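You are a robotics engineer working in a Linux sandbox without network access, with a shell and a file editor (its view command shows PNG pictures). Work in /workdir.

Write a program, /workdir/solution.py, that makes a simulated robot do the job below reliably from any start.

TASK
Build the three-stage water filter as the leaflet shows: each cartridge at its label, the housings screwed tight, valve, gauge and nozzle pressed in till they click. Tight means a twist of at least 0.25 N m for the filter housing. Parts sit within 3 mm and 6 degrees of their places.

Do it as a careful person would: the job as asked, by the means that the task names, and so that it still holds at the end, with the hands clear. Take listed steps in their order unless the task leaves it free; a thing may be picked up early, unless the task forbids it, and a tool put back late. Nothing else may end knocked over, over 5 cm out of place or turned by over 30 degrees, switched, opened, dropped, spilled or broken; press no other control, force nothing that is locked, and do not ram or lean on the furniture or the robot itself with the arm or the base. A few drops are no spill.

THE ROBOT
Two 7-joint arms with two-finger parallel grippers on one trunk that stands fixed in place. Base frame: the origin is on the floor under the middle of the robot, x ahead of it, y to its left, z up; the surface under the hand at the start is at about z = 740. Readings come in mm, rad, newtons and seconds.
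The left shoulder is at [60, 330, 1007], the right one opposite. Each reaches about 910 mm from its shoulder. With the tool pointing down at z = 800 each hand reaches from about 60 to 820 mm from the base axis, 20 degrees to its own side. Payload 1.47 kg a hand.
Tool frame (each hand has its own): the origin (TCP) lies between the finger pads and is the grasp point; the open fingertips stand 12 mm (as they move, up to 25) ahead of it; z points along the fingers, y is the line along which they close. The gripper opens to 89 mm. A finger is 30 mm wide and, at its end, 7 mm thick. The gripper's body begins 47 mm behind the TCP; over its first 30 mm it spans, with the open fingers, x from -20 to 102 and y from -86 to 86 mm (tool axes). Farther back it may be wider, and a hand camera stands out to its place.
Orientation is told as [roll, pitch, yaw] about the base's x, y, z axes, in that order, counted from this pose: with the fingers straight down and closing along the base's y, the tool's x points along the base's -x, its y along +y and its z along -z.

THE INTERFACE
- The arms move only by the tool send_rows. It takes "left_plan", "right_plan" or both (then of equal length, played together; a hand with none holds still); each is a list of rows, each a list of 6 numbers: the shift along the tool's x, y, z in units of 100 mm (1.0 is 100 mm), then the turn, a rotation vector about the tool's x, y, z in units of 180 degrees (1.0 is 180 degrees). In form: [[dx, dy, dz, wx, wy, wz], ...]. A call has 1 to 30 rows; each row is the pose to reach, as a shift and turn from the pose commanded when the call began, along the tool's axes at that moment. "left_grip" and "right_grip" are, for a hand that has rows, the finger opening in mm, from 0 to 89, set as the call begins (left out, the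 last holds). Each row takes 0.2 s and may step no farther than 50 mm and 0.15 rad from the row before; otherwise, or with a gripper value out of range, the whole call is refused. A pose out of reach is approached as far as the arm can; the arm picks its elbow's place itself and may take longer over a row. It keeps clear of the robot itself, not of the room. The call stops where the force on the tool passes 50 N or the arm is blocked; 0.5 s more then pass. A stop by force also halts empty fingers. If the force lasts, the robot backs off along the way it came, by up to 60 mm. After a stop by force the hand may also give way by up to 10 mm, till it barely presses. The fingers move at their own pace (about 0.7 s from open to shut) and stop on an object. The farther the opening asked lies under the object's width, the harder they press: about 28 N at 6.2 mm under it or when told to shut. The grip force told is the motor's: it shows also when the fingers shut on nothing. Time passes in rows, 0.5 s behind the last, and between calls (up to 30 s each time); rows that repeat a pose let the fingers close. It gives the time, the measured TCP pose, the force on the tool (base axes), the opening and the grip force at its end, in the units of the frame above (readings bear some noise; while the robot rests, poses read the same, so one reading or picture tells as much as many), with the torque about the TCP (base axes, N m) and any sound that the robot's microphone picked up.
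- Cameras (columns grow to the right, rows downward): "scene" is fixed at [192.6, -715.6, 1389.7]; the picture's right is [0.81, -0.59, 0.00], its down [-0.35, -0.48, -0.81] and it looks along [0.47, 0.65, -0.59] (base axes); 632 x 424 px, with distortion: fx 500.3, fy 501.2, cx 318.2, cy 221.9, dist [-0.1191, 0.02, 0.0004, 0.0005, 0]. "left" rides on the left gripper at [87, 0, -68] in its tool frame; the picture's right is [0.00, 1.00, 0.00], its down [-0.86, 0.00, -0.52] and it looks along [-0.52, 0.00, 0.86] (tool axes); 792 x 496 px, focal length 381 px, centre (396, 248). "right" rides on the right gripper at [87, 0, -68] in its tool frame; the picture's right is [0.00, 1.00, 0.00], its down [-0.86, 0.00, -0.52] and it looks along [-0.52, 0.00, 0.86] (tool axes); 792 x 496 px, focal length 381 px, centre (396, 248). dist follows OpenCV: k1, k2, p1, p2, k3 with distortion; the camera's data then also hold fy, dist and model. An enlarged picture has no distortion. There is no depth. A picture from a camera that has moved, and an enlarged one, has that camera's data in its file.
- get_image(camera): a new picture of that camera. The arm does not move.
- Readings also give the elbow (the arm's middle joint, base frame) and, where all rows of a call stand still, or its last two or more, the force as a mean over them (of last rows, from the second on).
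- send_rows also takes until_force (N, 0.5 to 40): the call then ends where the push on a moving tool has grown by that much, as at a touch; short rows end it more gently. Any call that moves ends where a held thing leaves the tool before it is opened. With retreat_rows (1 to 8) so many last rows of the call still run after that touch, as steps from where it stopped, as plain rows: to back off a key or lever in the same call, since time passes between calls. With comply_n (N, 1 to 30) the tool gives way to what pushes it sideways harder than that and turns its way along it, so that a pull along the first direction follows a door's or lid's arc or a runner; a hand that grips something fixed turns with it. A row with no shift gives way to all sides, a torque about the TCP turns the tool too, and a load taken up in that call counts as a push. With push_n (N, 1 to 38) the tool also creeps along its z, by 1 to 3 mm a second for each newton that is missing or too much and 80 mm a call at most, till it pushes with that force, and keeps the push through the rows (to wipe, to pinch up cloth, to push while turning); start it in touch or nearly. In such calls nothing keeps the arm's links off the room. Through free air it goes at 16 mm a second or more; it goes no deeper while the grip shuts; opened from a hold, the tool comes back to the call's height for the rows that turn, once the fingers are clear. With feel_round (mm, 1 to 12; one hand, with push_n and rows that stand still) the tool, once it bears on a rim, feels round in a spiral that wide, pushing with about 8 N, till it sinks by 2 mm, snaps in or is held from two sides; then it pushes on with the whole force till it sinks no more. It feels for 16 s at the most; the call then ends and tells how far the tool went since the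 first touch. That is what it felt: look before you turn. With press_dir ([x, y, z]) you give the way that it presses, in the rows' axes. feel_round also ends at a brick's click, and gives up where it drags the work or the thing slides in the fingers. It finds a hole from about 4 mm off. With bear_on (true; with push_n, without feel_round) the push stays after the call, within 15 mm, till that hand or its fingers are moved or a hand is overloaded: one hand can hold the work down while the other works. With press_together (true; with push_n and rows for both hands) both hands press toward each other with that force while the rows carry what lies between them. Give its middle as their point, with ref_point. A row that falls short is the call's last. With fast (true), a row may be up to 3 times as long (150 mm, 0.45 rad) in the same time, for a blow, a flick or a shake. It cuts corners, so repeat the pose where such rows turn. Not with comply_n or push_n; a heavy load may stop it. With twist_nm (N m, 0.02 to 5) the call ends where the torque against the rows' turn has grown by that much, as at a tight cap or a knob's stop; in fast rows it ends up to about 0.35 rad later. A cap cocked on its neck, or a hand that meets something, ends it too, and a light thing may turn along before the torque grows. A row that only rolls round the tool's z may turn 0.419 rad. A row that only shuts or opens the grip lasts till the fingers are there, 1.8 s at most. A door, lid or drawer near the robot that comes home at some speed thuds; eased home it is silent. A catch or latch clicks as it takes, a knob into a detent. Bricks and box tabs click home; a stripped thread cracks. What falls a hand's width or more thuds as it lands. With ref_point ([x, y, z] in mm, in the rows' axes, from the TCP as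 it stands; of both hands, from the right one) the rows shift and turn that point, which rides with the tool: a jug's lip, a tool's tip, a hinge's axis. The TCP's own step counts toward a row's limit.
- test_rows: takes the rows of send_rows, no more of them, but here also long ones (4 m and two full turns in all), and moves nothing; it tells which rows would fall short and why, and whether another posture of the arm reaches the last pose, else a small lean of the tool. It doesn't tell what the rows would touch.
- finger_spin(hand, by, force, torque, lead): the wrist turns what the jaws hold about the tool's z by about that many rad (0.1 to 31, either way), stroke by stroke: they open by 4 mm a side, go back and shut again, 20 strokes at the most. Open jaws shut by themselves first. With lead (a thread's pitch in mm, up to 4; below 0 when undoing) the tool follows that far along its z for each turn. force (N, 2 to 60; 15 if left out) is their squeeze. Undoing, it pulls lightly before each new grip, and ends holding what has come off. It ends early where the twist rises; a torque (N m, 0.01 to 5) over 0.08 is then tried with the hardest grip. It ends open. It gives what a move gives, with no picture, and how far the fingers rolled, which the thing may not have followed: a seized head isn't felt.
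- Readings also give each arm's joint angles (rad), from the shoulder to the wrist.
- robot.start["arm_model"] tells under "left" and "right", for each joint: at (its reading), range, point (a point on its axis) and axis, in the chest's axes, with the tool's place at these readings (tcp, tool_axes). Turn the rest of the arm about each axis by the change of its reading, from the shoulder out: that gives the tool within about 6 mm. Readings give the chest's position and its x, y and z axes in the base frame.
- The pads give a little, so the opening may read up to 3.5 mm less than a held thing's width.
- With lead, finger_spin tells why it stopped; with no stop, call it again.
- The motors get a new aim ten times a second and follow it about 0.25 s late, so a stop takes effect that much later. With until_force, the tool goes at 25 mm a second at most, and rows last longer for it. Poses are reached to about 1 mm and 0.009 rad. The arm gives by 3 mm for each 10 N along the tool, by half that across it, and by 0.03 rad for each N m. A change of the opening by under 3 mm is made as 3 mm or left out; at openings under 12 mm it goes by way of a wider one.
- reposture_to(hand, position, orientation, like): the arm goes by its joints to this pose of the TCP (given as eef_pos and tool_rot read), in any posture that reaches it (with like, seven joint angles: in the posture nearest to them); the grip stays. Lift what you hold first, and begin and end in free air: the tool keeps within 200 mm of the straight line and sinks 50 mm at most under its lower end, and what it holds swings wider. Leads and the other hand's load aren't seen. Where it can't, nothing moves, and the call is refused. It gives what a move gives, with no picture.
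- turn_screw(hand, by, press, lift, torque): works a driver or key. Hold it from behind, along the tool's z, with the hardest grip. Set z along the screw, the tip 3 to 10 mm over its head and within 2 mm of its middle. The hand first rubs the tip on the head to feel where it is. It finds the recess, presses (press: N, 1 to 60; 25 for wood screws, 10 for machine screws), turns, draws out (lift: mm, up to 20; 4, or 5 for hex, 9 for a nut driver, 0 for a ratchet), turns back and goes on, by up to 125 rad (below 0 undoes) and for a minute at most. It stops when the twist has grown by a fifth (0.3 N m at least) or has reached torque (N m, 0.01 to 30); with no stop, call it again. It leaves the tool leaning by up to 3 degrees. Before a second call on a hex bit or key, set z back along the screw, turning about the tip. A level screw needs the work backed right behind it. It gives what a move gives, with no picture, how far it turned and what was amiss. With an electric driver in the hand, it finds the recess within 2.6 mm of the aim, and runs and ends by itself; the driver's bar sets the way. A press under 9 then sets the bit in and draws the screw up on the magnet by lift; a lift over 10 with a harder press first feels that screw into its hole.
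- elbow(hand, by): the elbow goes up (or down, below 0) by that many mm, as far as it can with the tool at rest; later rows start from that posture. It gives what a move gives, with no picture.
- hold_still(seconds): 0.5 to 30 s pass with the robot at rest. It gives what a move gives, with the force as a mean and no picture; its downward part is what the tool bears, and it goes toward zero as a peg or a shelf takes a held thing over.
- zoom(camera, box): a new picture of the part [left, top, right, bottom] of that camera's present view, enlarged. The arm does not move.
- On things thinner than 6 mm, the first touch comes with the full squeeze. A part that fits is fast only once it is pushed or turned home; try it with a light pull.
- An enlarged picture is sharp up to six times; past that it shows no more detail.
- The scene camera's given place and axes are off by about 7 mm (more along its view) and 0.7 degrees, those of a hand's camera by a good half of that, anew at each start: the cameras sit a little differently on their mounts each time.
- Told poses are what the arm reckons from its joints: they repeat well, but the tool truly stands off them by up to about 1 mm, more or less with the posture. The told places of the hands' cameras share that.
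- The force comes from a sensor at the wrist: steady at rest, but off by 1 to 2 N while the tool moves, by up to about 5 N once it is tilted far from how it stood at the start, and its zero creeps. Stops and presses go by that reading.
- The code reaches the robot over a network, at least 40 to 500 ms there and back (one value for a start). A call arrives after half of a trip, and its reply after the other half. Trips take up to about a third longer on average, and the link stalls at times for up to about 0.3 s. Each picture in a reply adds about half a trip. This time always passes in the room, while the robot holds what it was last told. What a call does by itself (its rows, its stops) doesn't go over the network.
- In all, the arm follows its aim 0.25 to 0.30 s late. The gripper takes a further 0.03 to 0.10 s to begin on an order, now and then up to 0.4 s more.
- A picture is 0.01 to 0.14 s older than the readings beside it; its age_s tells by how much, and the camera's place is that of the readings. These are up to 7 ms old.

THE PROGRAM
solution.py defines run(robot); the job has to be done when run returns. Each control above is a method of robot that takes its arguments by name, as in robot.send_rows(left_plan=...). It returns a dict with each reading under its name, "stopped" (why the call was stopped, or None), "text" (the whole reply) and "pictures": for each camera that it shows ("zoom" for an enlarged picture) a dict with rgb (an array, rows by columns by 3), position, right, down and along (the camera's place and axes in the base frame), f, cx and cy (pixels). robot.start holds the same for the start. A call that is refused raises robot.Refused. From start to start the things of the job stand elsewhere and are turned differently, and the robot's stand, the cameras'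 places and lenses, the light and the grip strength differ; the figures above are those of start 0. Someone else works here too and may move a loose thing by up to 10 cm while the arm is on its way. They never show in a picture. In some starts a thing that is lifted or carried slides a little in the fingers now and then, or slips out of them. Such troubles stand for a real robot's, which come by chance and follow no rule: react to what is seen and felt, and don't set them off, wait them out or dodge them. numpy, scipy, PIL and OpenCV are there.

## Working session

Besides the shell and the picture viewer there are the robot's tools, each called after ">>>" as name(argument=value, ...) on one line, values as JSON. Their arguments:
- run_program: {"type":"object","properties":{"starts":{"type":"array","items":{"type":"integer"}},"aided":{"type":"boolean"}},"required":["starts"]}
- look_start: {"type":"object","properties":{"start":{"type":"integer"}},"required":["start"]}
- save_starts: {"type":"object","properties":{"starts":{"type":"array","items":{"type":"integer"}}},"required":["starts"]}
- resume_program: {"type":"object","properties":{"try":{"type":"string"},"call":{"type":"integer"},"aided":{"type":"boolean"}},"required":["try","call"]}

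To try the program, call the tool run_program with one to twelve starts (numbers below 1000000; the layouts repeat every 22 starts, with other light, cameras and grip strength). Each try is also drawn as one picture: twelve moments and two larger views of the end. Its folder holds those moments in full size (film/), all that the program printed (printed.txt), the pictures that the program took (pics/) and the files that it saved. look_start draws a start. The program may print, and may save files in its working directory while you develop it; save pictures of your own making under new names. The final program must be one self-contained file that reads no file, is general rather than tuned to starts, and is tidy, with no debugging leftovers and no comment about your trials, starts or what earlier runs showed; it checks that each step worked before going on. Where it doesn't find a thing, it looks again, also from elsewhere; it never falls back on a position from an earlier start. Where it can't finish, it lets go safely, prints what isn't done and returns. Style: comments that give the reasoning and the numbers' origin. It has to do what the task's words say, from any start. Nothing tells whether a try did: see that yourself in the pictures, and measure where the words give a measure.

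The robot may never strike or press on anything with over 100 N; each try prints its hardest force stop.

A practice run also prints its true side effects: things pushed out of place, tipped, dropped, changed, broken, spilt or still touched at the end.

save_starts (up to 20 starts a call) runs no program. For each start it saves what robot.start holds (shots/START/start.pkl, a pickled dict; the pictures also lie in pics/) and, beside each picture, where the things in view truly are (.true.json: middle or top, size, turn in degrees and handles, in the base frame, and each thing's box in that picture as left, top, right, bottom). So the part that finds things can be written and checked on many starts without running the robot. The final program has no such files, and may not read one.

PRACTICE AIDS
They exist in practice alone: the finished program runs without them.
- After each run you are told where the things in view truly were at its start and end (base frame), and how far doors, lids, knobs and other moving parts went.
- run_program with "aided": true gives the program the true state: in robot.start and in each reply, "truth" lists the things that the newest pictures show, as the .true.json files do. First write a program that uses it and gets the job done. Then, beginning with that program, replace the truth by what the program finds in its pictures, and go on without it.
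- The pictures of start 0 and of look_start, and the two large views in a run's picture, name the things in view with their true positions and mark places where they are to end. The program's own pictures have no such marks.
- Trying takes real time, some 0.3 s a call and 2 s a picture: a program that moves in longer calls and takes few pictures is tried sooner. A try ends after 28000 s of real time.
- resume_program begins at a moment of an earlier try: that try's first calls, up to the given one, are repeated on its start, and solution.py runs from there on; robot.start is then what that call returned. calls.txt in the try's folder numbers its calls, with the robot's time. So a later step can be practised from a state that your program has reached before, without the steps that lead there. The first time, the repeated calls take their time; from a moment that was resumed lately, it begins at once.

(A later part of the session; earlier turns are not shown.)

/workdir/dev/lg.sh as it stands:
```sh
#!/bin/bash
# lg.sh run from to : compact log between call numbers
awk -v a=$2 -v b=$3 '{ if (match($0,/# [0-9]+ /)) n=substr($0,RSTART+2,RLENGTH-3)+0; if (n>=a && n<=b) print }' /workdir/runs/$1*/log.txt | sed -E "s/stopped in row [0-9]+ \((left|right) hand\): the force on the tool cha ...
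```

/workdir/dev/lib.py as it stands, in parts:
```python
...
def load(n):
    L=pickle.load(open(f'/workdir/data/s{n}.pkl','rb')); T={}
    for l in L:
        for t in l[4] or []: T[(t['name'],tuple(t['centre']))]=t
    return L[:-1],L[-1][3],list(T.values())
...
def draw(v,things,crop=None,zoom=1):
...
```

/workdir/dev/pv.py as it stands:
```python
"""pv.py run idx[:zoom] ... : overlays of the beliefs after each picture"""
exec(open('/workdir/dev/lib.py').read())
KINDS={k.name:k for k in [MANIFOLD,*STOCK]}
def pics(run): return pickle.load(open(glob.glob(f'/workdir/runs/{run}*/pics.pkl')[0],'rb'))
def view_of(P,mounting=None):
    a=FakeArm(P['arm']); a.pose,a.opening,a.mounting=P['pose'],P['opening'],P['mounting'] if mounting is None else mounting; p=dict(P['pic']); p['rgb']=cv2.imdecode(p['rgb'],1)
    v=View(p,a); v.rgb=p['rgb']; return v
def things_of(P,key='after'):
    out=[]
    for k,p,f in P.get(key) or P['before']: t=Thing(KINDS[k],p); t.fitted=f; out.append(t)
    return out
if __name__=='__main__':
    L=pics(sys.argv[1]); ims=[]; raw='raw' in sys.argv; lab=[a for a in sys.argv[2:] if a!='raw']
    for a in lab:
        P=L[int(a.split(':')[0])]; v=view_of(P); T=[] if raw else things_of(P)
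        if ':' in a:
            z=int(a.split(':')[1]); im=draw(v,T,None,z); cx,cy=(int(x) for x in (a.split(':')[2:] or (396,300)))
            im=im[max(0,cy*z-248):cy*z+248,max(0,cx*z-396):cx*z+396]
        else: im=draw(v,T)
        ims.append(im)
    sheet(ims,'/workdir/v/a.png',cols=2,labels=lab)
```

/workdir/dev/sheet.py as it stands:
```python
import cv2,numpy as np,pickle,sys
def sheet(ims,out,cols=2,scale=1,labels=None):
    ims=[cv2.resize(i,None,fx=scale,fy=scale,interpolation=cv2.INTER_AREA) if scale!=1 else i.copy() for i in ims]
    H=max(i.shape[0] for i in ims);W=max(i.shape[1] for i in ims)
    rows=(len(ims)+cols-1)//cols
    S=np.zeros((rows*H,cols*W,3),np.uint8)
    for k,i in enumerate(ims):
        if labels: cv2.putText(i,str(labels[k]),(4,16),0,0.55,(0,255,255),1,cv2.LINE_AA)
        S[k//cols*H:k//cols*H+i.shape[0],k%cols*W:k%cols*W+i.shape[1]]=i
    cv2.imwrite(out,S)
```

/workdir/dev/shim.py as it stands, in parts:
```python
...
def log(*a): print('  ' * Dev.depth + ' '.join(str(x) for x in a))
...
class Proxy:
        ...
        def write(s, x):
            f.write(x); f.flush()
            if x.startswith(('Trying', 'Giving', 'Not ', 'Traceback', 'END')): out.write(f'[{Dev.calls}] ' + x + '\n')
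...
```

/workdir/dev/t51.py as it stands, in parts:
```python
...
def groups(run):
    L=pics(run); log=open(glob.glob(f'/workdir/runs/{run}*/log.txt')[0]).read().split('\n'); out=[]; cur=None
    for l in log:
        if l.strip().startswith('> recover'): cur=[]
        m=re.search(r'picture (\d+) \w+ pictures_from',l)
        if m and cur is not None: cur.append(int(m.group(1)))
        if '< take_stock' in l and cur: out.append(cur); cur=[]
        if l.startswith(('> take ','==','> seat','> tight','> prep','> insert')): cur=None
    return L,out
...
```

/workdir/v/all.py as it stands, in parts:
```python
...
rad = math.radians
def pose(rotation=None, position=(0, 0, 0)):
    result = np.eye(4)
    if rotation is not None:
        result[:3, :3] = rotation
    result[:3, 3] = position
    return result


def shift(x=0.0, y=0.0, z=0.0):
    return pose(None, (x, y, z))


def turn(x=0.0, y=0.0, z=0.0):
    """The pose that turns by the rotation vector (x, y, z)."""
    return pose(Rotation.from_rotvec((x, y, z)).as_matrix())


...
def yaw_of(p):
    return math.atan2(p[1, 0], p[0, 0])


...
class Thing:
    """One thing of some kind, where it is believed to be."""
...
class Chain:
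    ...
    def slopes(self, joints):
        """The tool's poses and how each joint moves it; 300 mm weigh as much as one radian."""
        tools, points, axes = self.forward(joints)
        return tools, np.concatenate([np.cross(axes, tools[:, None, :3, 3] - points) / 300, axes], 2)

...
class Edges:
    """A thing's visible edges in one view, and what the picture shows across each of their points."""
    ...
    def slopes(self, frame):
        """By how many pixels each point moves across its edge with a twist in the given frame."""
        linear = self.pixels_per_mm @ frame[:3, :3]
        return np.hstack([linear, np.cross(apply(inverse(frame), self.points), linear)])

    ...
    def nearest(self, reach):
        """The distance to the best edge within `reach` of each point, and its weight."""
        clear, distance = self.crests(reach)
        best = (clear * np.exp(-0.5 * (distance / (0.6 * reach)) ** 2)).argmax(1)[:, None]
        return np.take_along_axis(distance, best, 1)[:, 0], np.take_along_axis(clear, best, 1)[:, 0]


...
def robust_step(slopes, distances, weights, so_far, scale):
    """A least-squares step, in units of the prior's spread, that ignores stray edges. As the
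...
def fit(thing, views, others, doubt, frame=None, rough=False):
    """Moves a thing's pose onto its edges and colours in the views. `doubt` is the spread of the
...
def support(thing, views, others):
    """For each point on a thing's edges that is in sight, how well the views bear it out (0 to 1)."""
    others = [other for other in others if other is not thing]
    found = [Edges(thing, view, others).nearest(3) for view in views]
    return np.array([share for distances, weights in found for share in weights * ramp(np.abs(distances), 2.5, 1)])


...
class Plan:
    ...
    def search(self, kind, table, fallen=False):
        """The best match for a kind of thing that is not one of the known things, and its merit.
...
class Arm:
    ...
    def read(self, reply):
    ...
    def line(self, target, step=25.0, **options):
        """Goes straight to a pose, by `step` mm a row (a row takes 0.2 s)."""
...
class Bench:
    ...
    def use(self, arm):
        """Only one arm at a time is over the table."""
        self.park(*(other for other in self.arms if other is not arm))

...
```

```bash
cd /workdir; for r in 053_start113 053_start119 053_start121; do echo == $r; grep -c snap runs/$r/log.txt; grep leant runs/$r/log.txt; grep -E "TEST DROP|< inspect|Trying" runs/$r/log.txt; done; dev/lg.sh 053_start121 480 640 | cut -c1-220 | tail -130
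```

```text
== 053_start113
3
    # 203 TEST DROP inlet valve [ 444.4 -160.4  775.7]
Trying again, as the inlet valve left the fingers.
  # 301 TEST DROP sediment cartridge [640.7  57.6 851.2]
Trying again, as the sediment cartridge left the fingers.
Trying again, as the filter housing left the fingers.
  < inspect foot 779.6 err [-0.3  1.   0.5] tilt 4/4 yaw -61/30.0
  < inspect foot 773.5 err [-0.2  0.6  1.4] tilt 1/2 yaw -177/-89.0
  < inspect foot 774.4 err [-0.7  0.6  1.5] tilt 0/0 yaw 6/5.0
  < inspect foot 773.5 err [-0.1  0.5  1.6] tilt 1/0 yaw -90/-91.0
Trying again, as the outlet nozzle seems not to be where it was.
  # 689 TEST DROP outlet nozzle [ 874.3 -211.3  914.3]
Trying again, as the outlet nozzle left the fingers.
  < inspect foot 778.1 err [-0.8  0.8 -0.4] tilt 1/0 yaw 46/46.0
  < inspect foot 772.3 err [-0.1  0.8 -0.3] tilt 1/1 yaw -90/-92.0
== 053_start119
3
    # 192 TEST DROP core tube [639.   56.2 864.9]
Trying again, as the core tube left the fingers.
  # 331 TEST DROP resin cartridge [668.   58.5 948. ]
Trying again, as the resin cartridge left the fingers.
Trying again, as the filter housing seems not to be where it was.
  # 393 TEST DROP filter housing [569.1 342.5 908.6]
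Trying again, as the filter housing left the fingers.
  < inspect foot 779.0 err [0.3 0.4 0.9] tilt 2/1 yaw 50/139.0
  < inspect foot 772.1 err [1.  0.2 0.1] tilt 1/1 yaw 176/-93.0
  < inspect foot 772.9 err [ 0.6 -0.5  0.9] tilt 0/1 yaw 180/-89.0
  < inspect foot 773.6 err [ 0.8 -0.5  0.7] tilt 0/0 yaw 165/164.0
  < inspect foot 772.1 err [ 0.6 -0.4  0.2] tilt 1/0 yaw -89/-90.0
  < inspect foot 777.8 err [ 1.4 -0.2 -0.4] tilt 3/2 yaw -165/-165.0
  < inspect foot 773.7 err [1.  0.1 0.7] tilt 2/3 yaw -91/-90.0
== 053_start121
3
  # 264 TEST DROP sediment cartridge [657.4 198.6 942.4]
Trying again, as the sediment cartridge left the fingers.
Trying again, as the filter housing left the fingers.
  # 489 TEST DROP inlet valve [715.8   6.8 910.9]
Trying again, as the inlet valve left the fingers.
  < inspect foot 778.4 err [-0.1  0.3  1.3] tilt 1/2 yaw 28/117.0
  < inspect foot 772.7 err [-0.4  0.1  0.7] tilt 0/0 yaw 168/-107.0
  < inspect foot 773.0 err [-0.1  0.3  1. ] tilt 0/1 yaw 178/-95.0
    # 625 TEST DROP pressure gauge [668.8  89.8 830.4]
Trying again, as the pressure gauge left the fingers.
  < inspect foot 773.2 err [0.1 0.2 0.3] tilt 0/0 yaw -30/-30.0
  < inspect foot 771.9 err [-0.1  0.1  0. ] tilt 1/0 yaw -90/-90.0
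  < inspect foot 777.4 err [ 1.1  0.8 -0.2] tilt 1/0 yaw -149/-150.0
  < inspect foot 773.5 err [1.2 1.5 0.9] tilt 0/1 yaw -87/-91.0
  < inspect foot 772.6 err [ 1.6  1.3 -0.1] tilt 1/1 yaw -85/-92.0
  < inspect foot 773.1 err [1.9 1.5 0.4] tilt 1/1 yaw -85/-92.0
  < inspect foot 772.8 err [1.6 1.3 0.1] tilt 0/1 yaw -85/-92.0
  < inspect foot 772.4 err [ 1.6  1.1 -0.3] tilt 0/1 yaw -85/-92.0
 # 490 1311s R send 1 {g: 65.2} [715.8 6.8 910.9] F [-0.1 0. 0. ] w 65.3 
 # 491 1312s R send 1 [715.6 6.7 924.8] F [-0.2 -0.2 -0.4] w 65.3 
 # 493 1317s R send 1 {g: 89.0} [628.3 -1.7 981.1] F [-0.2 -0.3 0. ] Tz 0.05 w 89.0 
 > take_stock
 gone? fitting block False moved 1.7 err [0.9 0.9 0. ] tilt 90/0 yaw 90/180.0
 < take_stock missing []
> take inlet valve
 > come_to inlet valve
 # 504 1357s R send 1 {g: 42.59} [ 727.8 -159.8 947. ] F [-0.5 0. -0.1] Tz -0.06 w 42.2 
 # 506 1362s R send 3 [740.7 -78.2 840. ] F [-0.3 0. 0.5] w 42.2 
 # 507 picture 79 right come_to
 < come_to right lean 15/15 cost 1.9 w 29 s 0 o 43 back 0/0 err [0.2 0.7 0.4] tilt 90/90 yaw 140/140.0
 # 508 1363s R send 1 [739.4 -77.3 838.9] F [-0.2 0. -0.1] w 42.2 
 # 509 1370s R send 28 {u: 5} [739.6 -77.8 769.5] F [-0.3 0.1 -0.3] w 42.2 
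 # 510 1371s R send 1 {g: 0.0} [739.4 -77.8 769.2] F [0. 0. 0.2] w 26.9 
 # 511 1374s R send 10 {u: 14} [739.4 -77.9 799.3] F [-0.2 -0.1 0. ] w 26.9 
> set_down
 # 512 1376s R send 5 [739.7 -77.9 904.5] F [-0.3 0. 0.1] w 26.9 
 # 515 1383s R send 4 [ 412.2 -133.5 809.9] F [-0.5 -0.1 -0.2] w 26.2 
 # 516 1390s R send 30 {u: 3} [ 412.1 -133.8 774.1] F [-0.3 0.1 -0.2] w 26.2 
 # 517 1392s R send 11 {u: 3} [ 412.5 -133.6 769.6] F [-0.8 0. 0.5] w 26.2 TOUCH
 # 518 1393s R send 8 {u: 3} [ 412.5 -133.6 769.6] F [-0.6 0. 0.4] w 26.2 TOUCH
 # 519 1394s R send 1 [ 412.6 -133.6 769.6] F [-0.4 0.3 0.1] w 26.2 
 # 520 1395s R send 1 {g: 41.9} [ 412.6 -133.6 769.5] F [-0.5 0.1 0. ] w 41.9 
 # 521 1398s R send 7 [ 412. -133.7 840.4] F [-0.5 0.1 -0.1] w 41.9 
 # 522 picture 80 right set_down
 gone? inlet valve False moved 4.5 err [1.1 0.8 0.3] tilt 90/90 yaw -119/-119.0
> take inlet valve
 > come_to inlet valve
 # 523 1400s R send 1 {g: 39.79} [ 412. -133.5 840.1] F [-0.6 -0.1 0.1] w 39.0 
 # 524 1402s R send 3 [ 412.1 -133.4 900.3] F [-0.1 0.1 0.1] w 39.0 
 # 527 1410s R send 3 [ 414.8 -134.4 840.8] F [-0.6 0. -0.1] w 39.0 
 # 528 picture 81 right come_to
 < come_to right lean 40/50 cost 0.6 w 26 s 0 o 40 back 0/0 err [-0. 0.2 0.3] tilt 90/90 yaw -119/-119.0
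 # 529 1412s R send 1 [ 413.4 -134.6 840.5] F [-0.5 -0.1 -0.1] w 39.0 
 # 530 1418s R send 28 {u: 5} [ 413.9 -134.5 770.6] F [-0.7 -0.1 -0.2] Tz 0.06 w 39.0 
 # 531 1420s R send 1 {g: 0.0} [ 413.8 -134.5 770.6] F [-0.6 0.1 -0.2] w 26.2 
 # 532 1422s R send 10 {u: 14} [ 413.3 -135. 800.1] F [-0.2 0. -0.5] w 26.2 
> insert inlet valve
 # 533 1424s R send 5 [ 413.4 -134.9 905.8] F [-0.1 -0.2 -0.4] w 26.2 
 # 536 1432s R send 3 [599.8 104.1 854.8] F [-0.3 0. -0.5] w 26.2 
 # 537 picture 82 right aim
 > measure_load
 < measure_load [613.3 88.2 811.4] share 0.51 err [-0.7 1.2 0.4] tilt 0/0 yaw 34/119.0
 > mouth inlet valve
 < mouth [ 0.1 0.2 46.2]
 # 538 1435s R send 2 [599.3 104.6 843.9] F [-0.3 -0.1 -0.4] Tz 0.05 w 26.2 
 > lower
 # 539 1439s R send 16 {u: 3.5} [599.6 104.8 829.8] F [-0.5 0.2 0.2] Tz 0.06 w 26.2 TOUCH
 # 540 1440s R send 5 {u: 3.5} [599.5 104.9 829.8] F [-0.5 -0.3 0.7] Tz 0.09 w 26.2 TOUCH
 # 541 1451s R send 2 {'push_n': 5, 'feel_round': 4} [599.7 106.7 825.3] F [-0.9 -0.3 0.7] w 26.2 stopped in row 2 (right hand): it sank and bears again, or is held from two sides
 # 542 picture 83 right push_past_seal
 > measure_load
 < measure_load [612. 88.8 782.4] share 0.52 err [-0.3 1.4 0.2] tilt 2/2 yaw 32/118.0
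 > press
 # 543 1454s R send 1 [599.7 106.6 825.3] F [-1. -0.4 2. ] w 26.2 
 # 544 1455s R send 1 [599.7 106.8 825.2] F [-2.8 -1.6 7. ] w 26.2 
 # 545 1456s R send 1 [599.9 106.9 824.9] F [-3.5 -2.2 9.1] w 26.2 
 # 546 1457s R send 1 [600.3 106.4 821. ] F [-3.2 -2.6 8.9] w 26.2 
 # 547 1458s R send 1 [599.9 106.4 820.9] F [-0.6 -0.3 0.7] w 26.2 
 # 548 1459s R send 1 [600. 106.3 821. ] F [-1.3 -0.6 0.4] Tz 0.06 w 26.2 
 # 549 1460s R send 1 {g: 41.2} [600. 106.4 820.9] F [-0.6 0.2 -0.2] Tz 0.06 w 41.3 
 # 550 1462s R send 7 [599.9 106.9 891. ] F [-0.2 -0.1 -0.3] w 41.3 
> seat inlet valve
 > inspect inlet valve
 # 551 1464s R send 2 [600.1 106.7 921.1] F [-0.5 -0.1 -0.7] Tz 0.06 w 41.3 
 # 554 1472s R send 1 {g: 89.0} [596.3 60. 944.6] F [-0.3 0. -0.3] w 88.3 
 < inspect foot 778.4 err [-0.1 0.3 1.3] tilt 1/2 yaw 28/117.0
 # 563 1488s L send 1 {g: 26.0} [ 249.7 480. 1129.6] F [-0.2 0.3 -0.5] w 25.9 
 # 566 1498s L send 18 {u: 5} [613.7 89. 858.4] F [ 0.1 0.6 -0.4] w 25.9 
 # 567 1499s L send 1 {g: 0.0} [614. 89.3 858.7] F [ 0.2 0.6 -0.3] w 12.2 
 # 568 1504s L send 20 [612.4 88.3 859. ] F [-0.3 0.8 2. ] w 12.2 
 > press
 # 569 1505s L send 1 [612.5 88.3 859. ] F [-1.7 1. 4.9] w 12.2 
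 # 570 1506s L send 1 [612.6 87.6 859. ] F [-1.3 0.8 7.8] w 12.2 
 # 571 1507s L send 1 [613.8 87.4 858.6] F [ 0. -0.2 11.5] w 12.2 
 # 572 1508s L send 1 [611.5 89.1 858.1] F [ 1. -0.4 13.7] w 12.2 
 # 573 1509s L send 1 [611.9 89.2 857.7] F [-0.2 -0.1 18.6] w 12.2 
 # 574 1510s L send 1 [612.5 88. 857.2] F [-0.7 0.6 21.7] w 12.2 
 # 575 1511s L send 1 [612.3 89.9 855.4] F [-0.1 0.6 23.6] w 12.2 
 # 576 1512s L send 1 [611.8 88.5 854.2] F [-1.2 1.1 27.1] w 12.2 
 # 577 1513s L send 1 [611.6 88.1 850.4] F [-0.1 0.9 25.8] w 12.2 ['heard: snap']
 # 578 1514s L send 1 [611.7 88. 850.4] F [-1.9 0.5 1.1] w 12.2 
 # 579 1516s L send 1 {g: 26.0} [612.7 88.8 850.3] F [-0.1 0.5 -0.7] w 25.6 
 # 580 1518s L send 7 [612.7 88.4 921.4] F [-0.1 0.4 -0.7] w 25.6 
 > inspect inlet valve
 # 583 1524s L send 1 {g: 89.0} [544.3 88.2 929.3] F [ 0.2 0.7 -0.8] Tz -0.08 w 88.3 
 < inspect foot 772.7 err [-0.4 0.1 0.7] tilt 0/0 yaw 168/-107.0
 # 590 1535s L send 1 {g: 26.0} [612.1 121. 944.6] F [ 0.1 0.4 -0.8] w 25.6 
 # 593 1546s L send 18 {u: 5} [612.3 88.2 852.7] F [ 0.2 0.4 -0.4] w 25.6 
 # 594 1547s L send 1 {g: 0.0} [612.3 88.2 852.8] F [ 0. 0.5 -0.2] w 11.5 
 # 595 1548s L send 2 [612.6 88.6 852.9] F [ 0. 1. -0.1] Tz -0.09 w 11.5 
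 # 596 1550s L send 1 {g: 26.0} [612.3 88.2 852.9] F [-0.3 0.6 -0.7] w 25.6 
 # 597 1552s L send 7 [611.7 88.2 922.6] F [-0.1 0.5 -0.8] w 25.6 
 > inspect inlet valve
 # 600 1559s L send 1 {g: 89.0} [543.9 88. 929.4] F [ 0. 0.7 -0.6] Tz -0.11 w 89.0 
 < inspect foot 773.0 err [-0.1 0.3 1. ] tilt 0/1 yaw 178/-95.0
== 13 pressure gauge call 606 t 1567 cpu 135
> take pressure gauge
 > come_to pressure gauge
 # 609 1578s R send 1 {g: 51.58} [ 250.1 -479.8 1130.1] F [-0.3 0. -0.1] w 51.5 
 # 612 1584s R send 2 [ 815.7 -206.3 860.5] F [-0.4 0.3 0. ] w 51.5 
 # 613 picture 93 right come_to
 < come_to right lean 30/30 cost 0.8 w 38 s 0 o 52 back 0/0 err [0.6 1.5 0.1] tilt 0/0 yaw 0/10.0
 # 614 1585s R send 1 [ 816.3 -204.9 860.4] F [-0.3 -0.3 -0.3] w 51.5 
 # 615 1592s R send 28 {u: 5} [ 816.4 -205.4 790.9] F [-0.3 -0.1 -0.3] w 51.5 
 # 616 1592s R send 1 [ 816.5 -205.6 789.9] F [-0.4 0.1 0.2] w 51.5 
 # 617 1594s R send 1 {g: 0.0} [ 816.5 -205.5 790. ] F [-0.1 0. -0.1] w 37.1 
 # 618 1597s R send 10 {u: 14} [ 815.7 -205.6 819.4] F [-0.4 0. -0.6] w 37.1 
> insert pressure gauge
 # 619 1599s R send 5 [ 815.9 -205.5 923.7] F [-0.3 -0.7 -0.6] w 37.1 
 # 621 1604s R send 3 [668.2 90.2 860.1] F [-0.3 0. -0.5] w 37.1 
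 # 622 picture 94 right aim
 > measure_load
 < measure_load [672.2 88.2 810.4] share 0.67 err [0.1 0.4 0.5] tilt 1/1 yaw -30/-18.0
 > mouth pressure gauge
 < mouth [-0.3 0.5 46.1]
 # 623 1606s R send 1 [668.7 90. 850. ] F [-0.3 -0.2 -0.5] w 37.1 
 > lower
 # 624 1610s R send 16 {u: 3.5} [668.8 89.8 830.2] F [-0.4 0.1 -0.5] w 37.1 
 # 625 TEST DROP pressure gauge [668.8 89.8 830.4]
Trying again, as the pressure gauge left the fingers.
> recover
 # 626 1612s R send 1 {g: 76.1} [668.8 89.8 830.3] F [-0.6 0. -0.2] w 76.2 
 # 627 1614s R send 3 [668.3 90.3 906.2] F [-0.3 -0.1 -0.2] w 76.2 
 > take_stock
 < take_stock missing []
> take pressure gauge
 > come_to pressure gauge
 # 640 1646s L send 1 {g: 51.58} [672.6 188.5 980.2] F [-0.1 0.4 -0.7] w 51.8 
```

```bash
cd /workdir && cat > dev/t54.py <<'E'
import glob,re
for f in sorted(glob.glob('/workdir/runs/0[45]*/log.txt')):
    k=None; out={}
    for l in open(f):
        m=re.search(r'> inspect (\w+) (\w+)',l)
        if m: k=m.group(2)
        m=re.search(r'< inspect foot ([\d.]+).*yaw (-?\d+)/(-?[\d.]+)',l)
        if m:
            e=(float(m.group(2))-float(m.group(3))+(90 if k=='valve' else 0)+180)%360-180
            out.setdefault(k,[]).append(f'{e:+.0f}[{float(m.group(3)):.0f}]')
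    if out: print(f.split('/')[-2],' | '.join(k[0]+' '+' '.join(v) for k,v in out.items()))
E
python3 dev/t54.py; grep -n "picture\|< inspect\|> inspect" runs/053_start121/log.txt | tail -52 | cut -c1-90
```

```text
040_start2 v -2[33] -1[-89]
042_start1 v +0[-177] +1[-90] | g -1[-125] +1[-90] | n -1[-165] -5[-90] +0[-90]
046_start2 v +0[123] +8[-101] | g -1[-67] +2[-88] +2[-91] | n -12[59] -1[-91]
047_start5 v +1[137] -1[-91] | g +1[40] +2[-90] | n +0[75] +4[-62] -1[-90]
047_start8 v +0[-154] +1[90] | g -3[-113] +4[107] +4[98] +3[92] +5[88] | n +0[46] -2[91]
048_start126 v +2[138] +1[-91] | g +2[-47] +3[-92] | n +1[59] +0[-78] +0[-89]
049_start123 v -4[44] +3[-84] -1[-92] | g -1[-61] -1[-89] | n -1[89] +1[-48] -2[-90]
050_start116 v +0[60] -1[-78] +1[-88] | g -1[-15] +4[-89] +6[-93] | n +1[-159] -1[-90]
050_start130 v +1[71] +1[-67] +0[-91] | g +1[89] +1[-133] +1[-117] +0[-107] -2[-97] +0[-92] | n +2[89] +0[-131] +0[-90]
051_start120 v -1[-108] +0[-89] | g +0[34] +1[-92] | n +2[75] +0[-61] +0[-90]
051_start131 v +1[138] -1[-91] | g +0[165] +1[-89] | n +1[-164] +0[-91]
052_start110 v +0[33] -1[-91] | g +1[-165] +2[-91] | n +0[-167] -1[-90] +1[-91]
052_start114 v +1[135] +2[-92] | g +0[123] +0[-98] +0[-93] | n -4[75] -1[-68] +1[-89]
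052_start117 v +0[48] +1[-90] | g +0[-60] +1[-91] | n +8[-180] +0[-90]
053_start113 v -1[30] +2[-89] | g +1[5] +1[-91] | n +0[46] +2[-92]
053_start119 v +1[139] -1[-93] -1[-89] | g +1[164] +1[-90] | n +0[-165] -1[-90]
053_start121 v +1[117] +5[-107] +3[-95] | g +0[-30] +0[-90] | n +1[-150] +4[-91] +7[-92] +7[-92] +7[-92] +7[-92]
872:  # 622 picture 94 right aim
889:  # 632 picture 95 left pictures_from
892:  # 635 picture 96 left pictures_from
894:  # 637 picture 97 left pictures_from
896:  # 639 picture 98 left pictures_from
903:    # 642 picture 99 left come_to
910:  # 647 picture 100 left aim
919:  # 651 picture 101 left push_past_seal
927:  > inspect pressure gauge
930:    # 657 picture 102 left pictures_from
933:    # 660 picture 103 left pictures_from
935:    # 662 picture 104 left pictures_from
936:  < inspect foot 773.2 err [0.1 0.2 0.3] tilt 0/0 yaw -30/-30.0
962:  > inspect pressure gauge
966:    # 688 picture 105 left pictures_from
969:    # 691 picture 106 left pictures_from
971:    # 693 picture 107 left pictures_from
972:  < inspect foot 771.9 err [-0.1  0.1  0. ] tilt 1/0 yaw -90/-90.0
982:    # 700 picture 108 right come_to
986:    # 703 picture 109 right come_to
998:  # 713 picture 110 right aim
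1009:  # 719 picture 111 right push_past_seal
1022:  > inspect outlet nozzle
1026:    # 731 picture 112 right pictures_from
1028:    # 733 picture 113 right pictures_from
1030:    # 735 picture 114 right pictures_from
1031:  < inspect foot 777.4 err [ 1.1  0.8 -0.2] tilt 1/0 yaw -149/-150.0
1047:  > inspect outlet nozzle
1051:    # 753 picture 115 right pictures_from
1054:    # 756 picture 116 right pictures_from
1056:    # 758 picture 117 right pictures_from
1057:  < inspect foot 773.5 err [1.2 1.5 0.9] tilt 0/1 yaw -87/-91.0
1065:  > inspect outlet nozzle
1068:    # 768 picture 118 right pictures_from
1071:    # 771 picture 119 right pictures_from
1073:    # 773 picture 120 right pictures_from
1074:  < inspect foot 772.6 err [ 1.6  1.3 -0.1] tilt 1/1 yaw -85/-92.0
1084:  > inspect outlet nozzle
1088:    # 786 picture 121 right pictures_from
1090:    # 788 picture 122 right pictures_from
1092:    # 790 picture 123 right pictures_from
1093:  < inspect foot 773.1 err [1.9 1.5 0.4] tilt 1/1 yaw -85/-92.0
1103:  > inspect outlet nozzle
1107:    # 803 picture 124 right pictures_from
1110:    # 806 picture 125 right pictures_from
1112:    # 808 picture 126 right pictures_from
1113:  < inspect foot 772.8 err [1.6 1.3 0.1] tilt 0/1 yaw -85/-92.0
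1123:  > inspect outlet nozzle
1127:    # 821 picture 127 right pictures_from
1129:    # 823 picture 128 right pictures_from
1131:    # 825 picture 129 right pictures_from
1132:  < inspect foot 772.4 err [ 1.6  1.1 -0.3] tilt 0/1 yaw -85/-92.0
```

```bash
cd /workdir && cat > dev/t55.py <<'E'
"""t55.py run kind idx... : close-ups of a fitted part with the belief after"""
exec(open('/workdir/dev/pv.py').read().split("\nif __name__")[0])
L=pics(sys.argv[1]); k=KINDS[sys.argv[2]]; ims=[]
for i in map(int,sys.argv[3:]):
    j=i
    while j+1<len(L) and L[j+1]['where']=='pictures_from' and L[j+1]['call']-L[j]['call']<5: j+=1
    T=things_of(L[j]); t=[t for t in T if t.kind is k][0]; v=view_of(L[i])
    ims.append(draw(v,[t],(t.middle,130),4))
sheet(ims,'/workdir/v/a.png',cols=3)
E
python3 dev/t55.py 053_start121 'outlet nozzle' 118 119 120 127 128 129; sed -n 1,60p dev/lib.py
```

```text
import sys,pickle,time,glob,os
sys.path.insert(0,'/workdir/dev')
from sheet import sheet
PARTS=sorted(glob.glob('/workdir/src/p*.py'))
exec(compile(''.join(open(p).read() for p in PARTS),'/workdir/v/all.py','exec')); open('/workdir/v/all.py','w').write(''.join(open(p).read() for p in PARTS))
np.set_printoptions(precision=2,suppress=True,linewidth=170)
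def load(n):
    L=pickle.load(open(f'/workdir/data/s{n}.pkl','rb')); T={}
    for l in L:
        for t in l[4] or []: T[(t['name'],tuple(t['centre']))]=t
    return L[:-1],L[-1][3],list(T.values())
class FakeArm:
    def __init__(s,h): s.name=h; s.mounting=np.eye(4)
def views_of(L):
    arms={h:FakeArm(h) for h in('left','right')}; V=[]
    for tag,h,p,r,_ in L:
        a=arms[h]; a.pose=pose(Rotation.from_euler('xyz',r[h+'_tool_rot']).as_matrix()@TOOL_DOWN,r[h+'_eef_pos']); a.opening=r[h+'_grip_width']
        v=View(p,a); v.tag=tag; v.rgb=p['rgb']; V.append(v)
    return arms,V
def draw(v,things,crop=None,zoom=1):
    im=np.ascontiguousarray(v.rgb[...,::-1]).copy()
    if zoom!=1: im=cv2.resize(im,None,fx=zoom,fy=zoom,interpolation=cv2.INTER_CUBIC)
    for t in things:
        e=Edges(t,v,[o for o in things if o is not t]); d,w=e.nearest(3)
        for u,dd,ww in zip(e.pixels,d,w):
            u=(u+.5)*zoom-.5; cv2.circle(im,(int(u[0]*16),int(u[1]*16)),14,(0,255,0) if ww>.4 and abs(dd)<1.5 else (255,0,255),-1,cv2.LINE_AA,4)
    if crop is not None:
        c=(v.project(np.array([crop[0]]))[0][0]*zoom).astype(int); h=crop[1]
        im=cv2.copyMakeBorder(im,2*h,2*h,2*h,2*h,0); c=np.clip(c,-h,np.array(v.size)*zoom+h-1).astype(int)+2*h; im=im[c[1]-h:c[1]+h,c[0]-h:c[0]+h].copy()
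    return im
```

View /workdir/v/a.png

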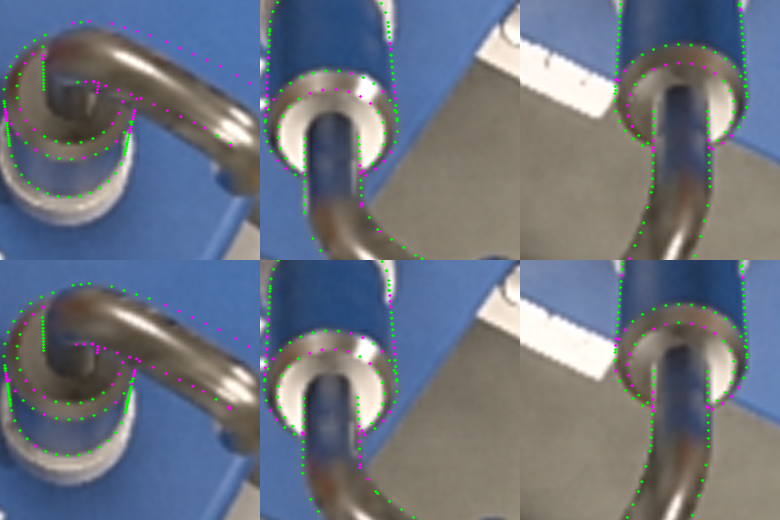

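```bash
cd /workdir && sed -i 's/(t.middle,130),4/(t.middle+(0,0,12),250),4/' dev/t55.py && python3 dev/t55.py 053_start121 'outlet nozzle' 115 116 117 127 128 129
```

```text
(no output)
```

View /workdir/v/a.png

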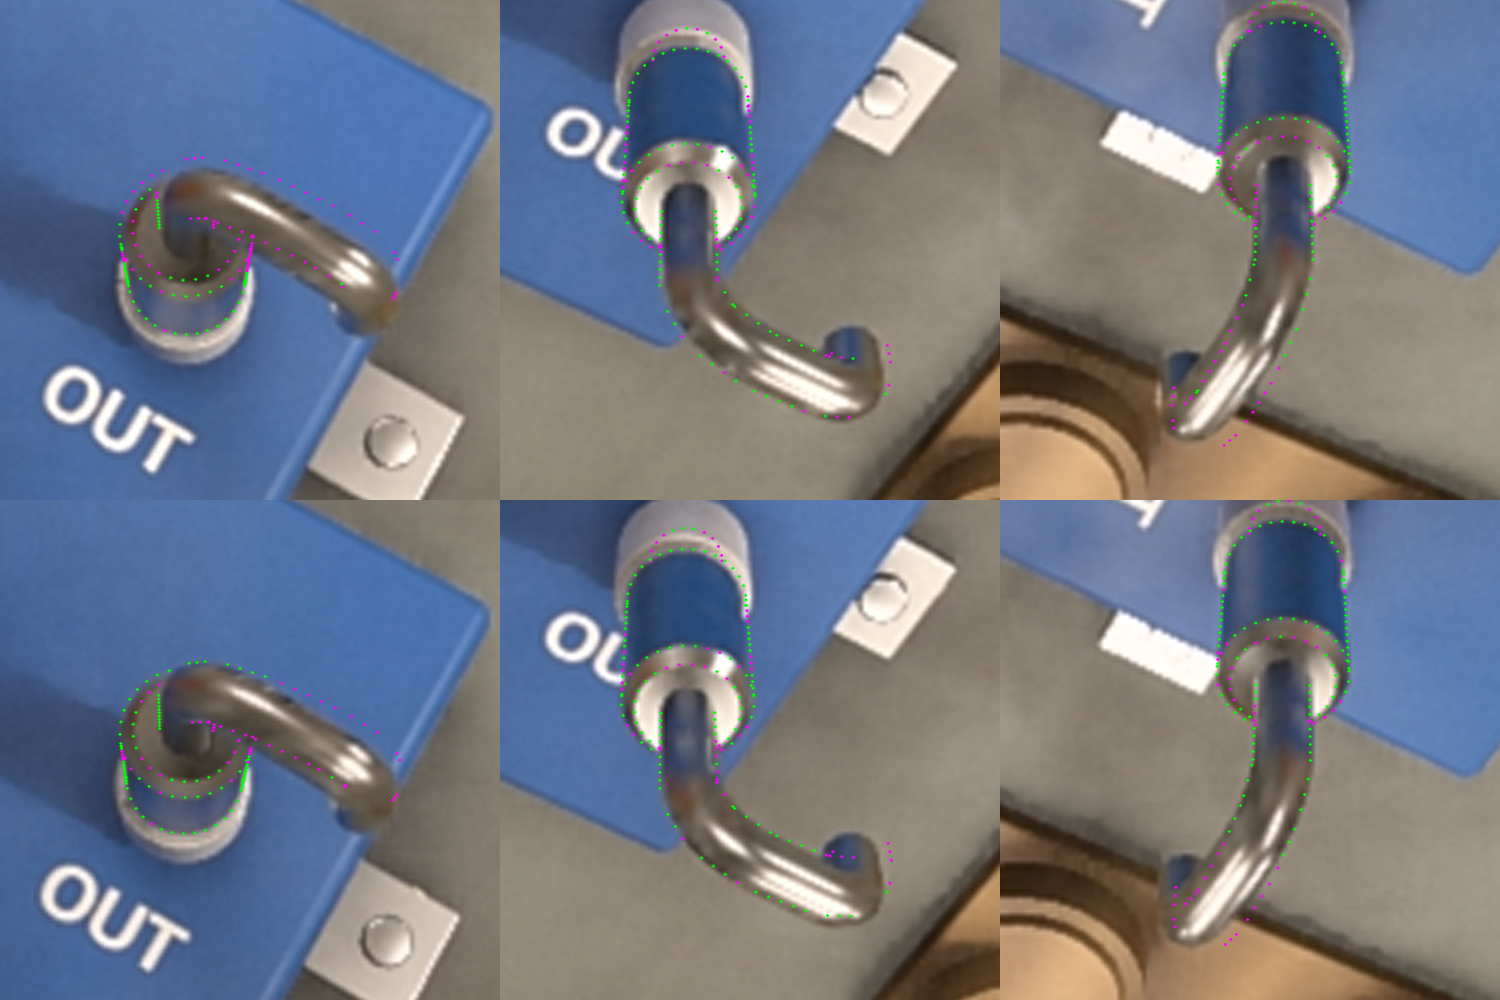

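```bash
cd /workdir && cat > dev/t56.py <<'E'
"""collects the inspections"""
exec(open('/workdir/dev/pv.py').read().split("\nif __name__")[0])
out=[]
for f in sorted(glob.glob('/workdir/runs/0[45]*/log.txt')):
    run=f.split('/')[-2]; L=None; k=None
    if not os.path.exists(f.replace('log.txt','pics.pkl')): continue
    for l in open(f):
        m=re.search(r'> inspect (\w+ \w+)',l)
        if m: k=m.group(1); idx=[]
        m=re.search(r'picture (\d+) ',l)
        if m and k: idx.append(int(m.group(1)))
        m=re.search(r'< inspect foot ([\d.]+).*yaw (-?\d+)/(-?[\d.]+)',l)
        if m:
            L=L or pics(run); out.append((run,k,[L[i] for i in idx],float(m.group(2)),float(m.group(3))-(90 if 'valve' in k else 0))); k=None
pickle.dump(out,open('/workdir/data/inspections.pkl','wb')); print(len(out))
E
python3 dev/t56.py; cat > dev/t57.py <<'E'
exec(open('/workdir/dev/pv.py').read().split("\nif __name__")[0])
D=pickle.load(open('/workdir/data/inspections.pkl','rb'))
def dw(a): return (a+180)%360-180
def profile(t,v,O,A):
    g=Thing(t.kind,t.pose); fit(g,[v],O,(0.8,0.8,0.8,0,0,0)); out=[]
    for a in A:
        h=Thing(t.kind,g.pose@turn(z=rad(a)))
        for reach in (3,2):
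            e=Edges(h,v,O); d,w=e.nearest(reach); fr=shift(*h.middle); doubt=np.array((.8,.8,.8,0,0,0))
            h.pose=shift(*(robust_step(e.slopes(fr)*doubt,d,w,np.zeros(6),reach/3)*doubt)[:3])@h.pose
        out.append((support(h,[v],O)-0.3).sum())
    return np.array(out)
import matplotlib; matplotlib.use('Agg'); import matplotlib.pyplot as plt
S=[d for d in D if sys.argv[1] in d[1]]; fig,ax=plt.subplots(math.ceil(len(S)/8),8,figsize=(20,2*math.ceil(len(S)/8))); A=np.arange(-15,15.1,1.5)
for a,(run,k,P,m,tr) in zip(ax.ravel(),S):
    V=[view_of(p) for p in P]; T=things_of(P[-1]); t=[x for x in T if x.kind.name==k][0]; O=[x for x in T if x is not t]
    pr=[profile(t,v,O,A) for v in V]; off=dw(math.degrees(yaw_of(t.pose))-tr)
    for p in pr: a.plot(A+off,p-p.max())
    s=sum(pr); a.plot(A+off,s-s.max(),'k'); a.axvline(0); a.set_title(f'{run[:3]} {run[9:]} old {off:.1f} new {A[s.argmax()]+off:.1f}',fontsize=9)
plt.tight_layout(); plt.savefig('/workdir/v/a.png',dpi=80)
E
python3 dev/t57.py nozzle
```

```text
125Traceback (most recent call last):
  File "/workdir/dev/t57.py", line 13, in <module>
    import matplotlib; matplotlib.use('Agg'); import matplotlib.pyplot as plt
    ^^^^^^^^^^^^^^^^^
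ModuleNotFoundError: No module named 'matplotlib'
```

View /workdir/v/a.png

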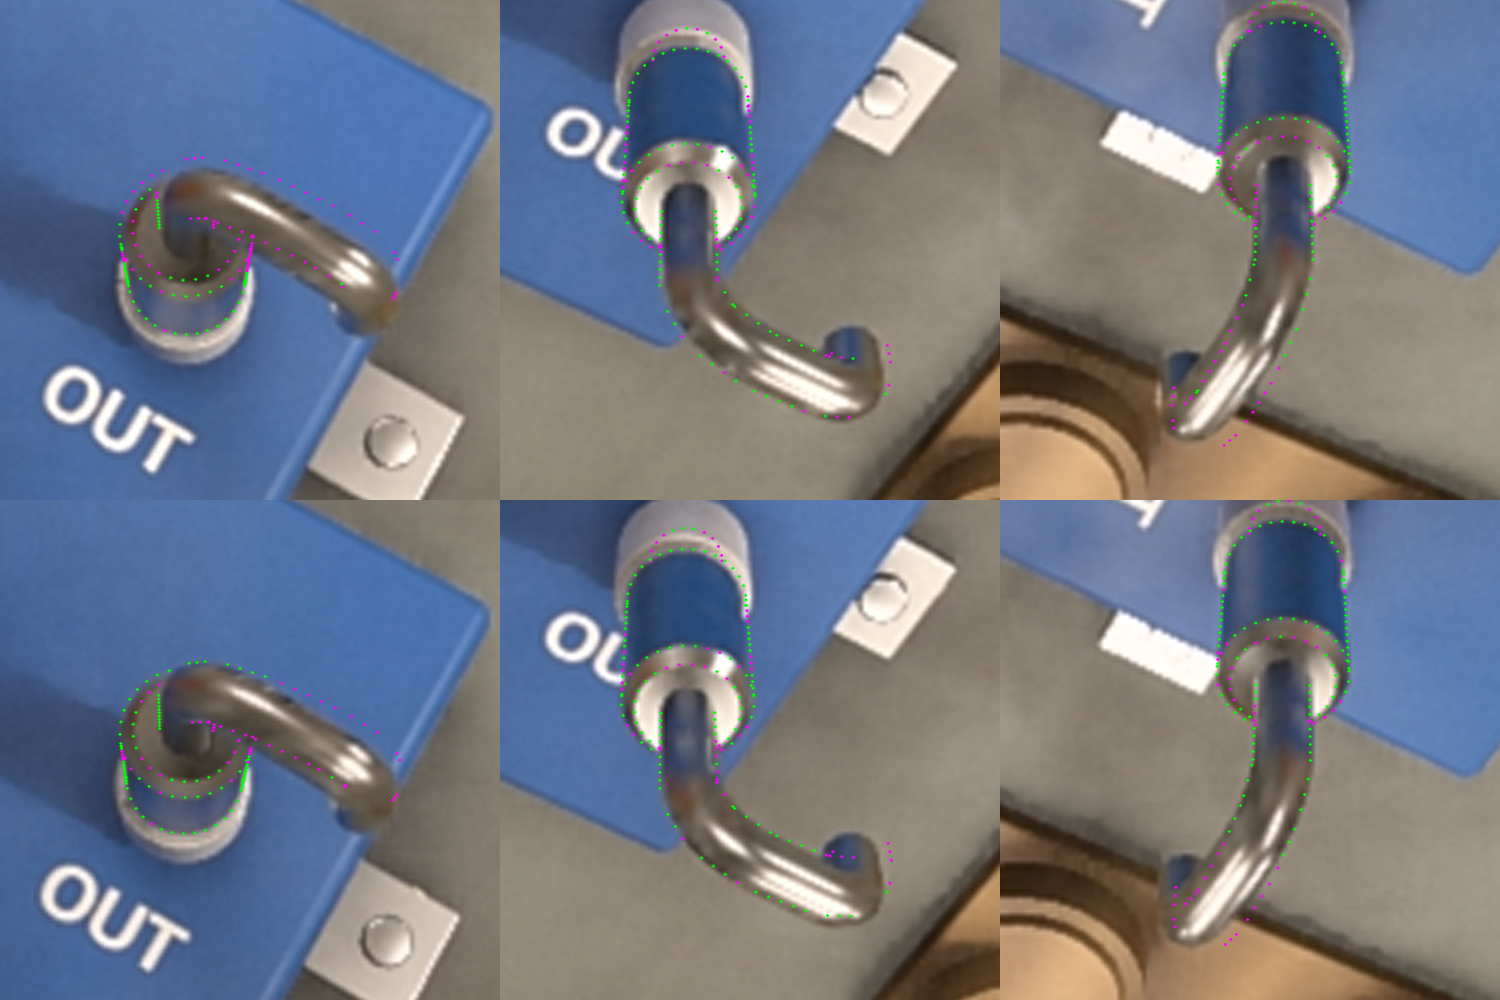

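```bash
cd /workdir && python3 - <<'E'
s=open('dev/t57.py').read(); s=s[:s.index('import matplotlib')]
s+='''
def plot(A,curves,title):
    im=np.full((150,220,3),255,np.uint8); cv2.line(im,(110,0),(110,150),(200,200,200))
    for i,c in enumerate(curves):
        pts=np.int32(np.c_[110+A*6,25+(c.max()-c)*3]); cv2.polylines(im,[pts],False,(0,0,0) if i==len(curves)-1 else [(255,0,0),(0,160,0),(0,0,255),(0,160,160)][i%4],1+(i==len(curves)-1))
    cv2.putText(im,title,(2,12),0,0.38,(0,0,0)); return im
if __name__=='__main__':
  S=[d for d in D if sys.argv[1] in d[1]]; A=np.arange(-15,15.1,1.5); ims=[]
  for run,k,P,m,tr in S:
    V=[view_of(p) for p in P]; T=things_of(P[-1]); t=[x for x in T if x.kind.name==k][0]; O=[x for x in T if x is not t]
    pr=[profile(t,v,O,A) for v in V]; off=dw(math.degrees(yaw_of(t.pose))-tr); s=sum(pr)
    ims.append(plot(A+off,pr+[s],f'{run[:3]} {run[9:]} old {off:.1f} new {A[s.argmax()]+off:.1f}'))
  sheet(ims,'/workdir/v/a.png',cols=7)
'''
open('dev/t57.py','w').write(s)
E
python3 dev/t57.py nozzle
```

```text
(no output)
```

View /workdir/v/a.png

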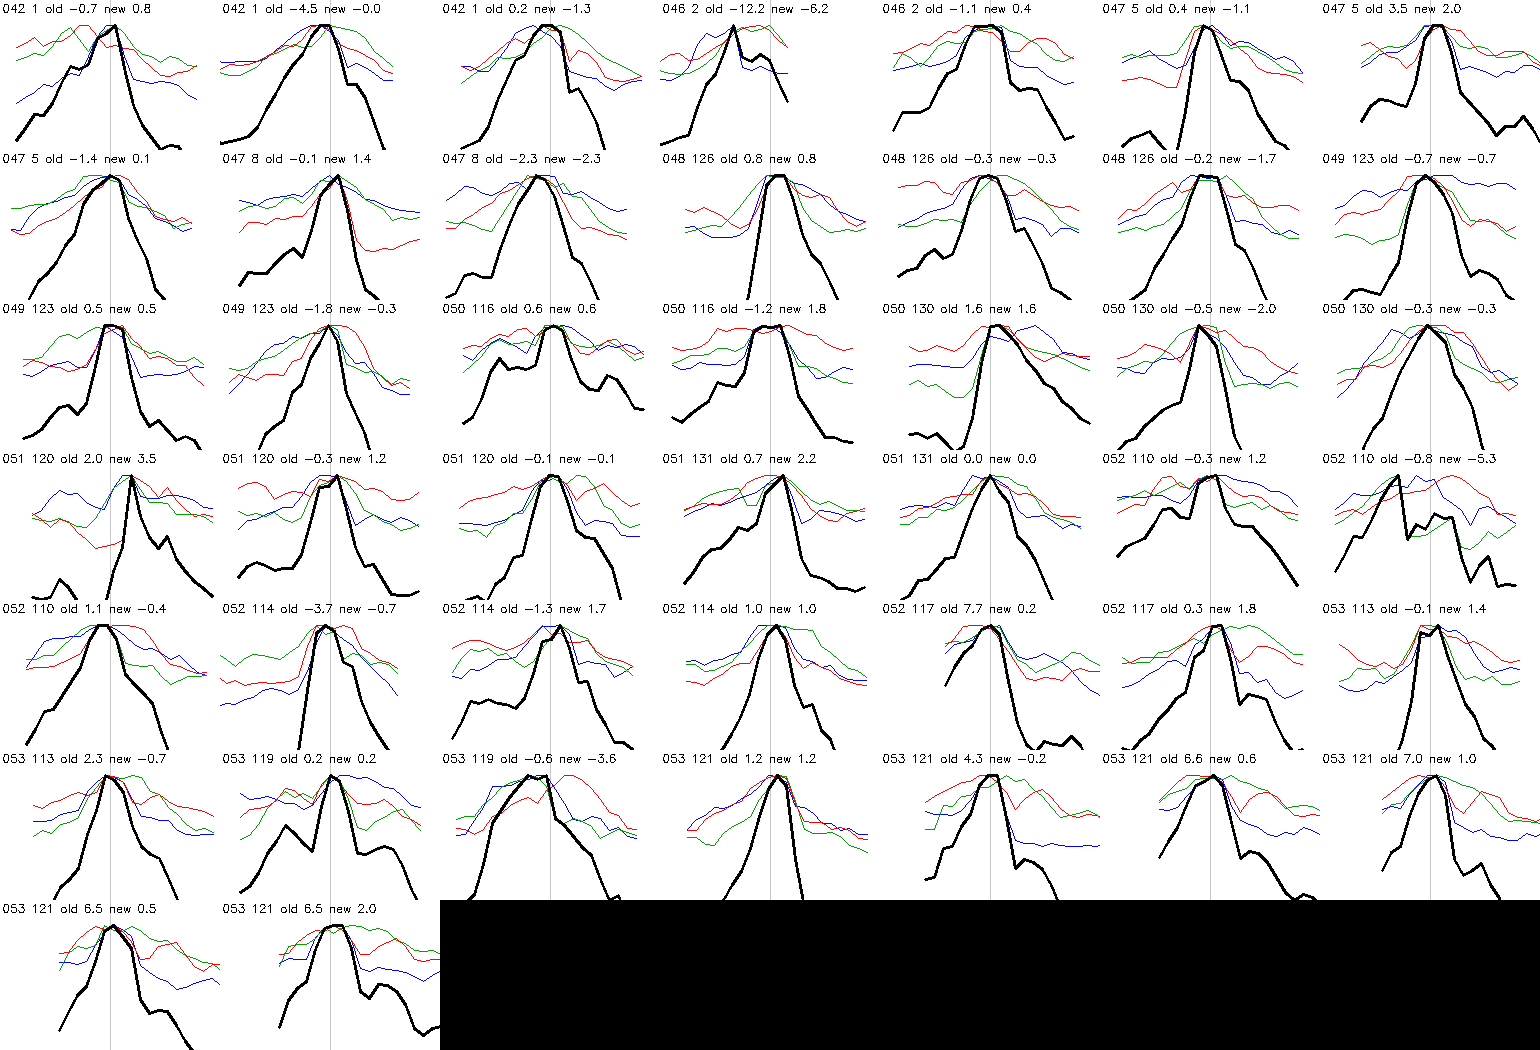

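```bash
cd /workdir && python3 dev/t57.py valve
```

```text
(no output)
```

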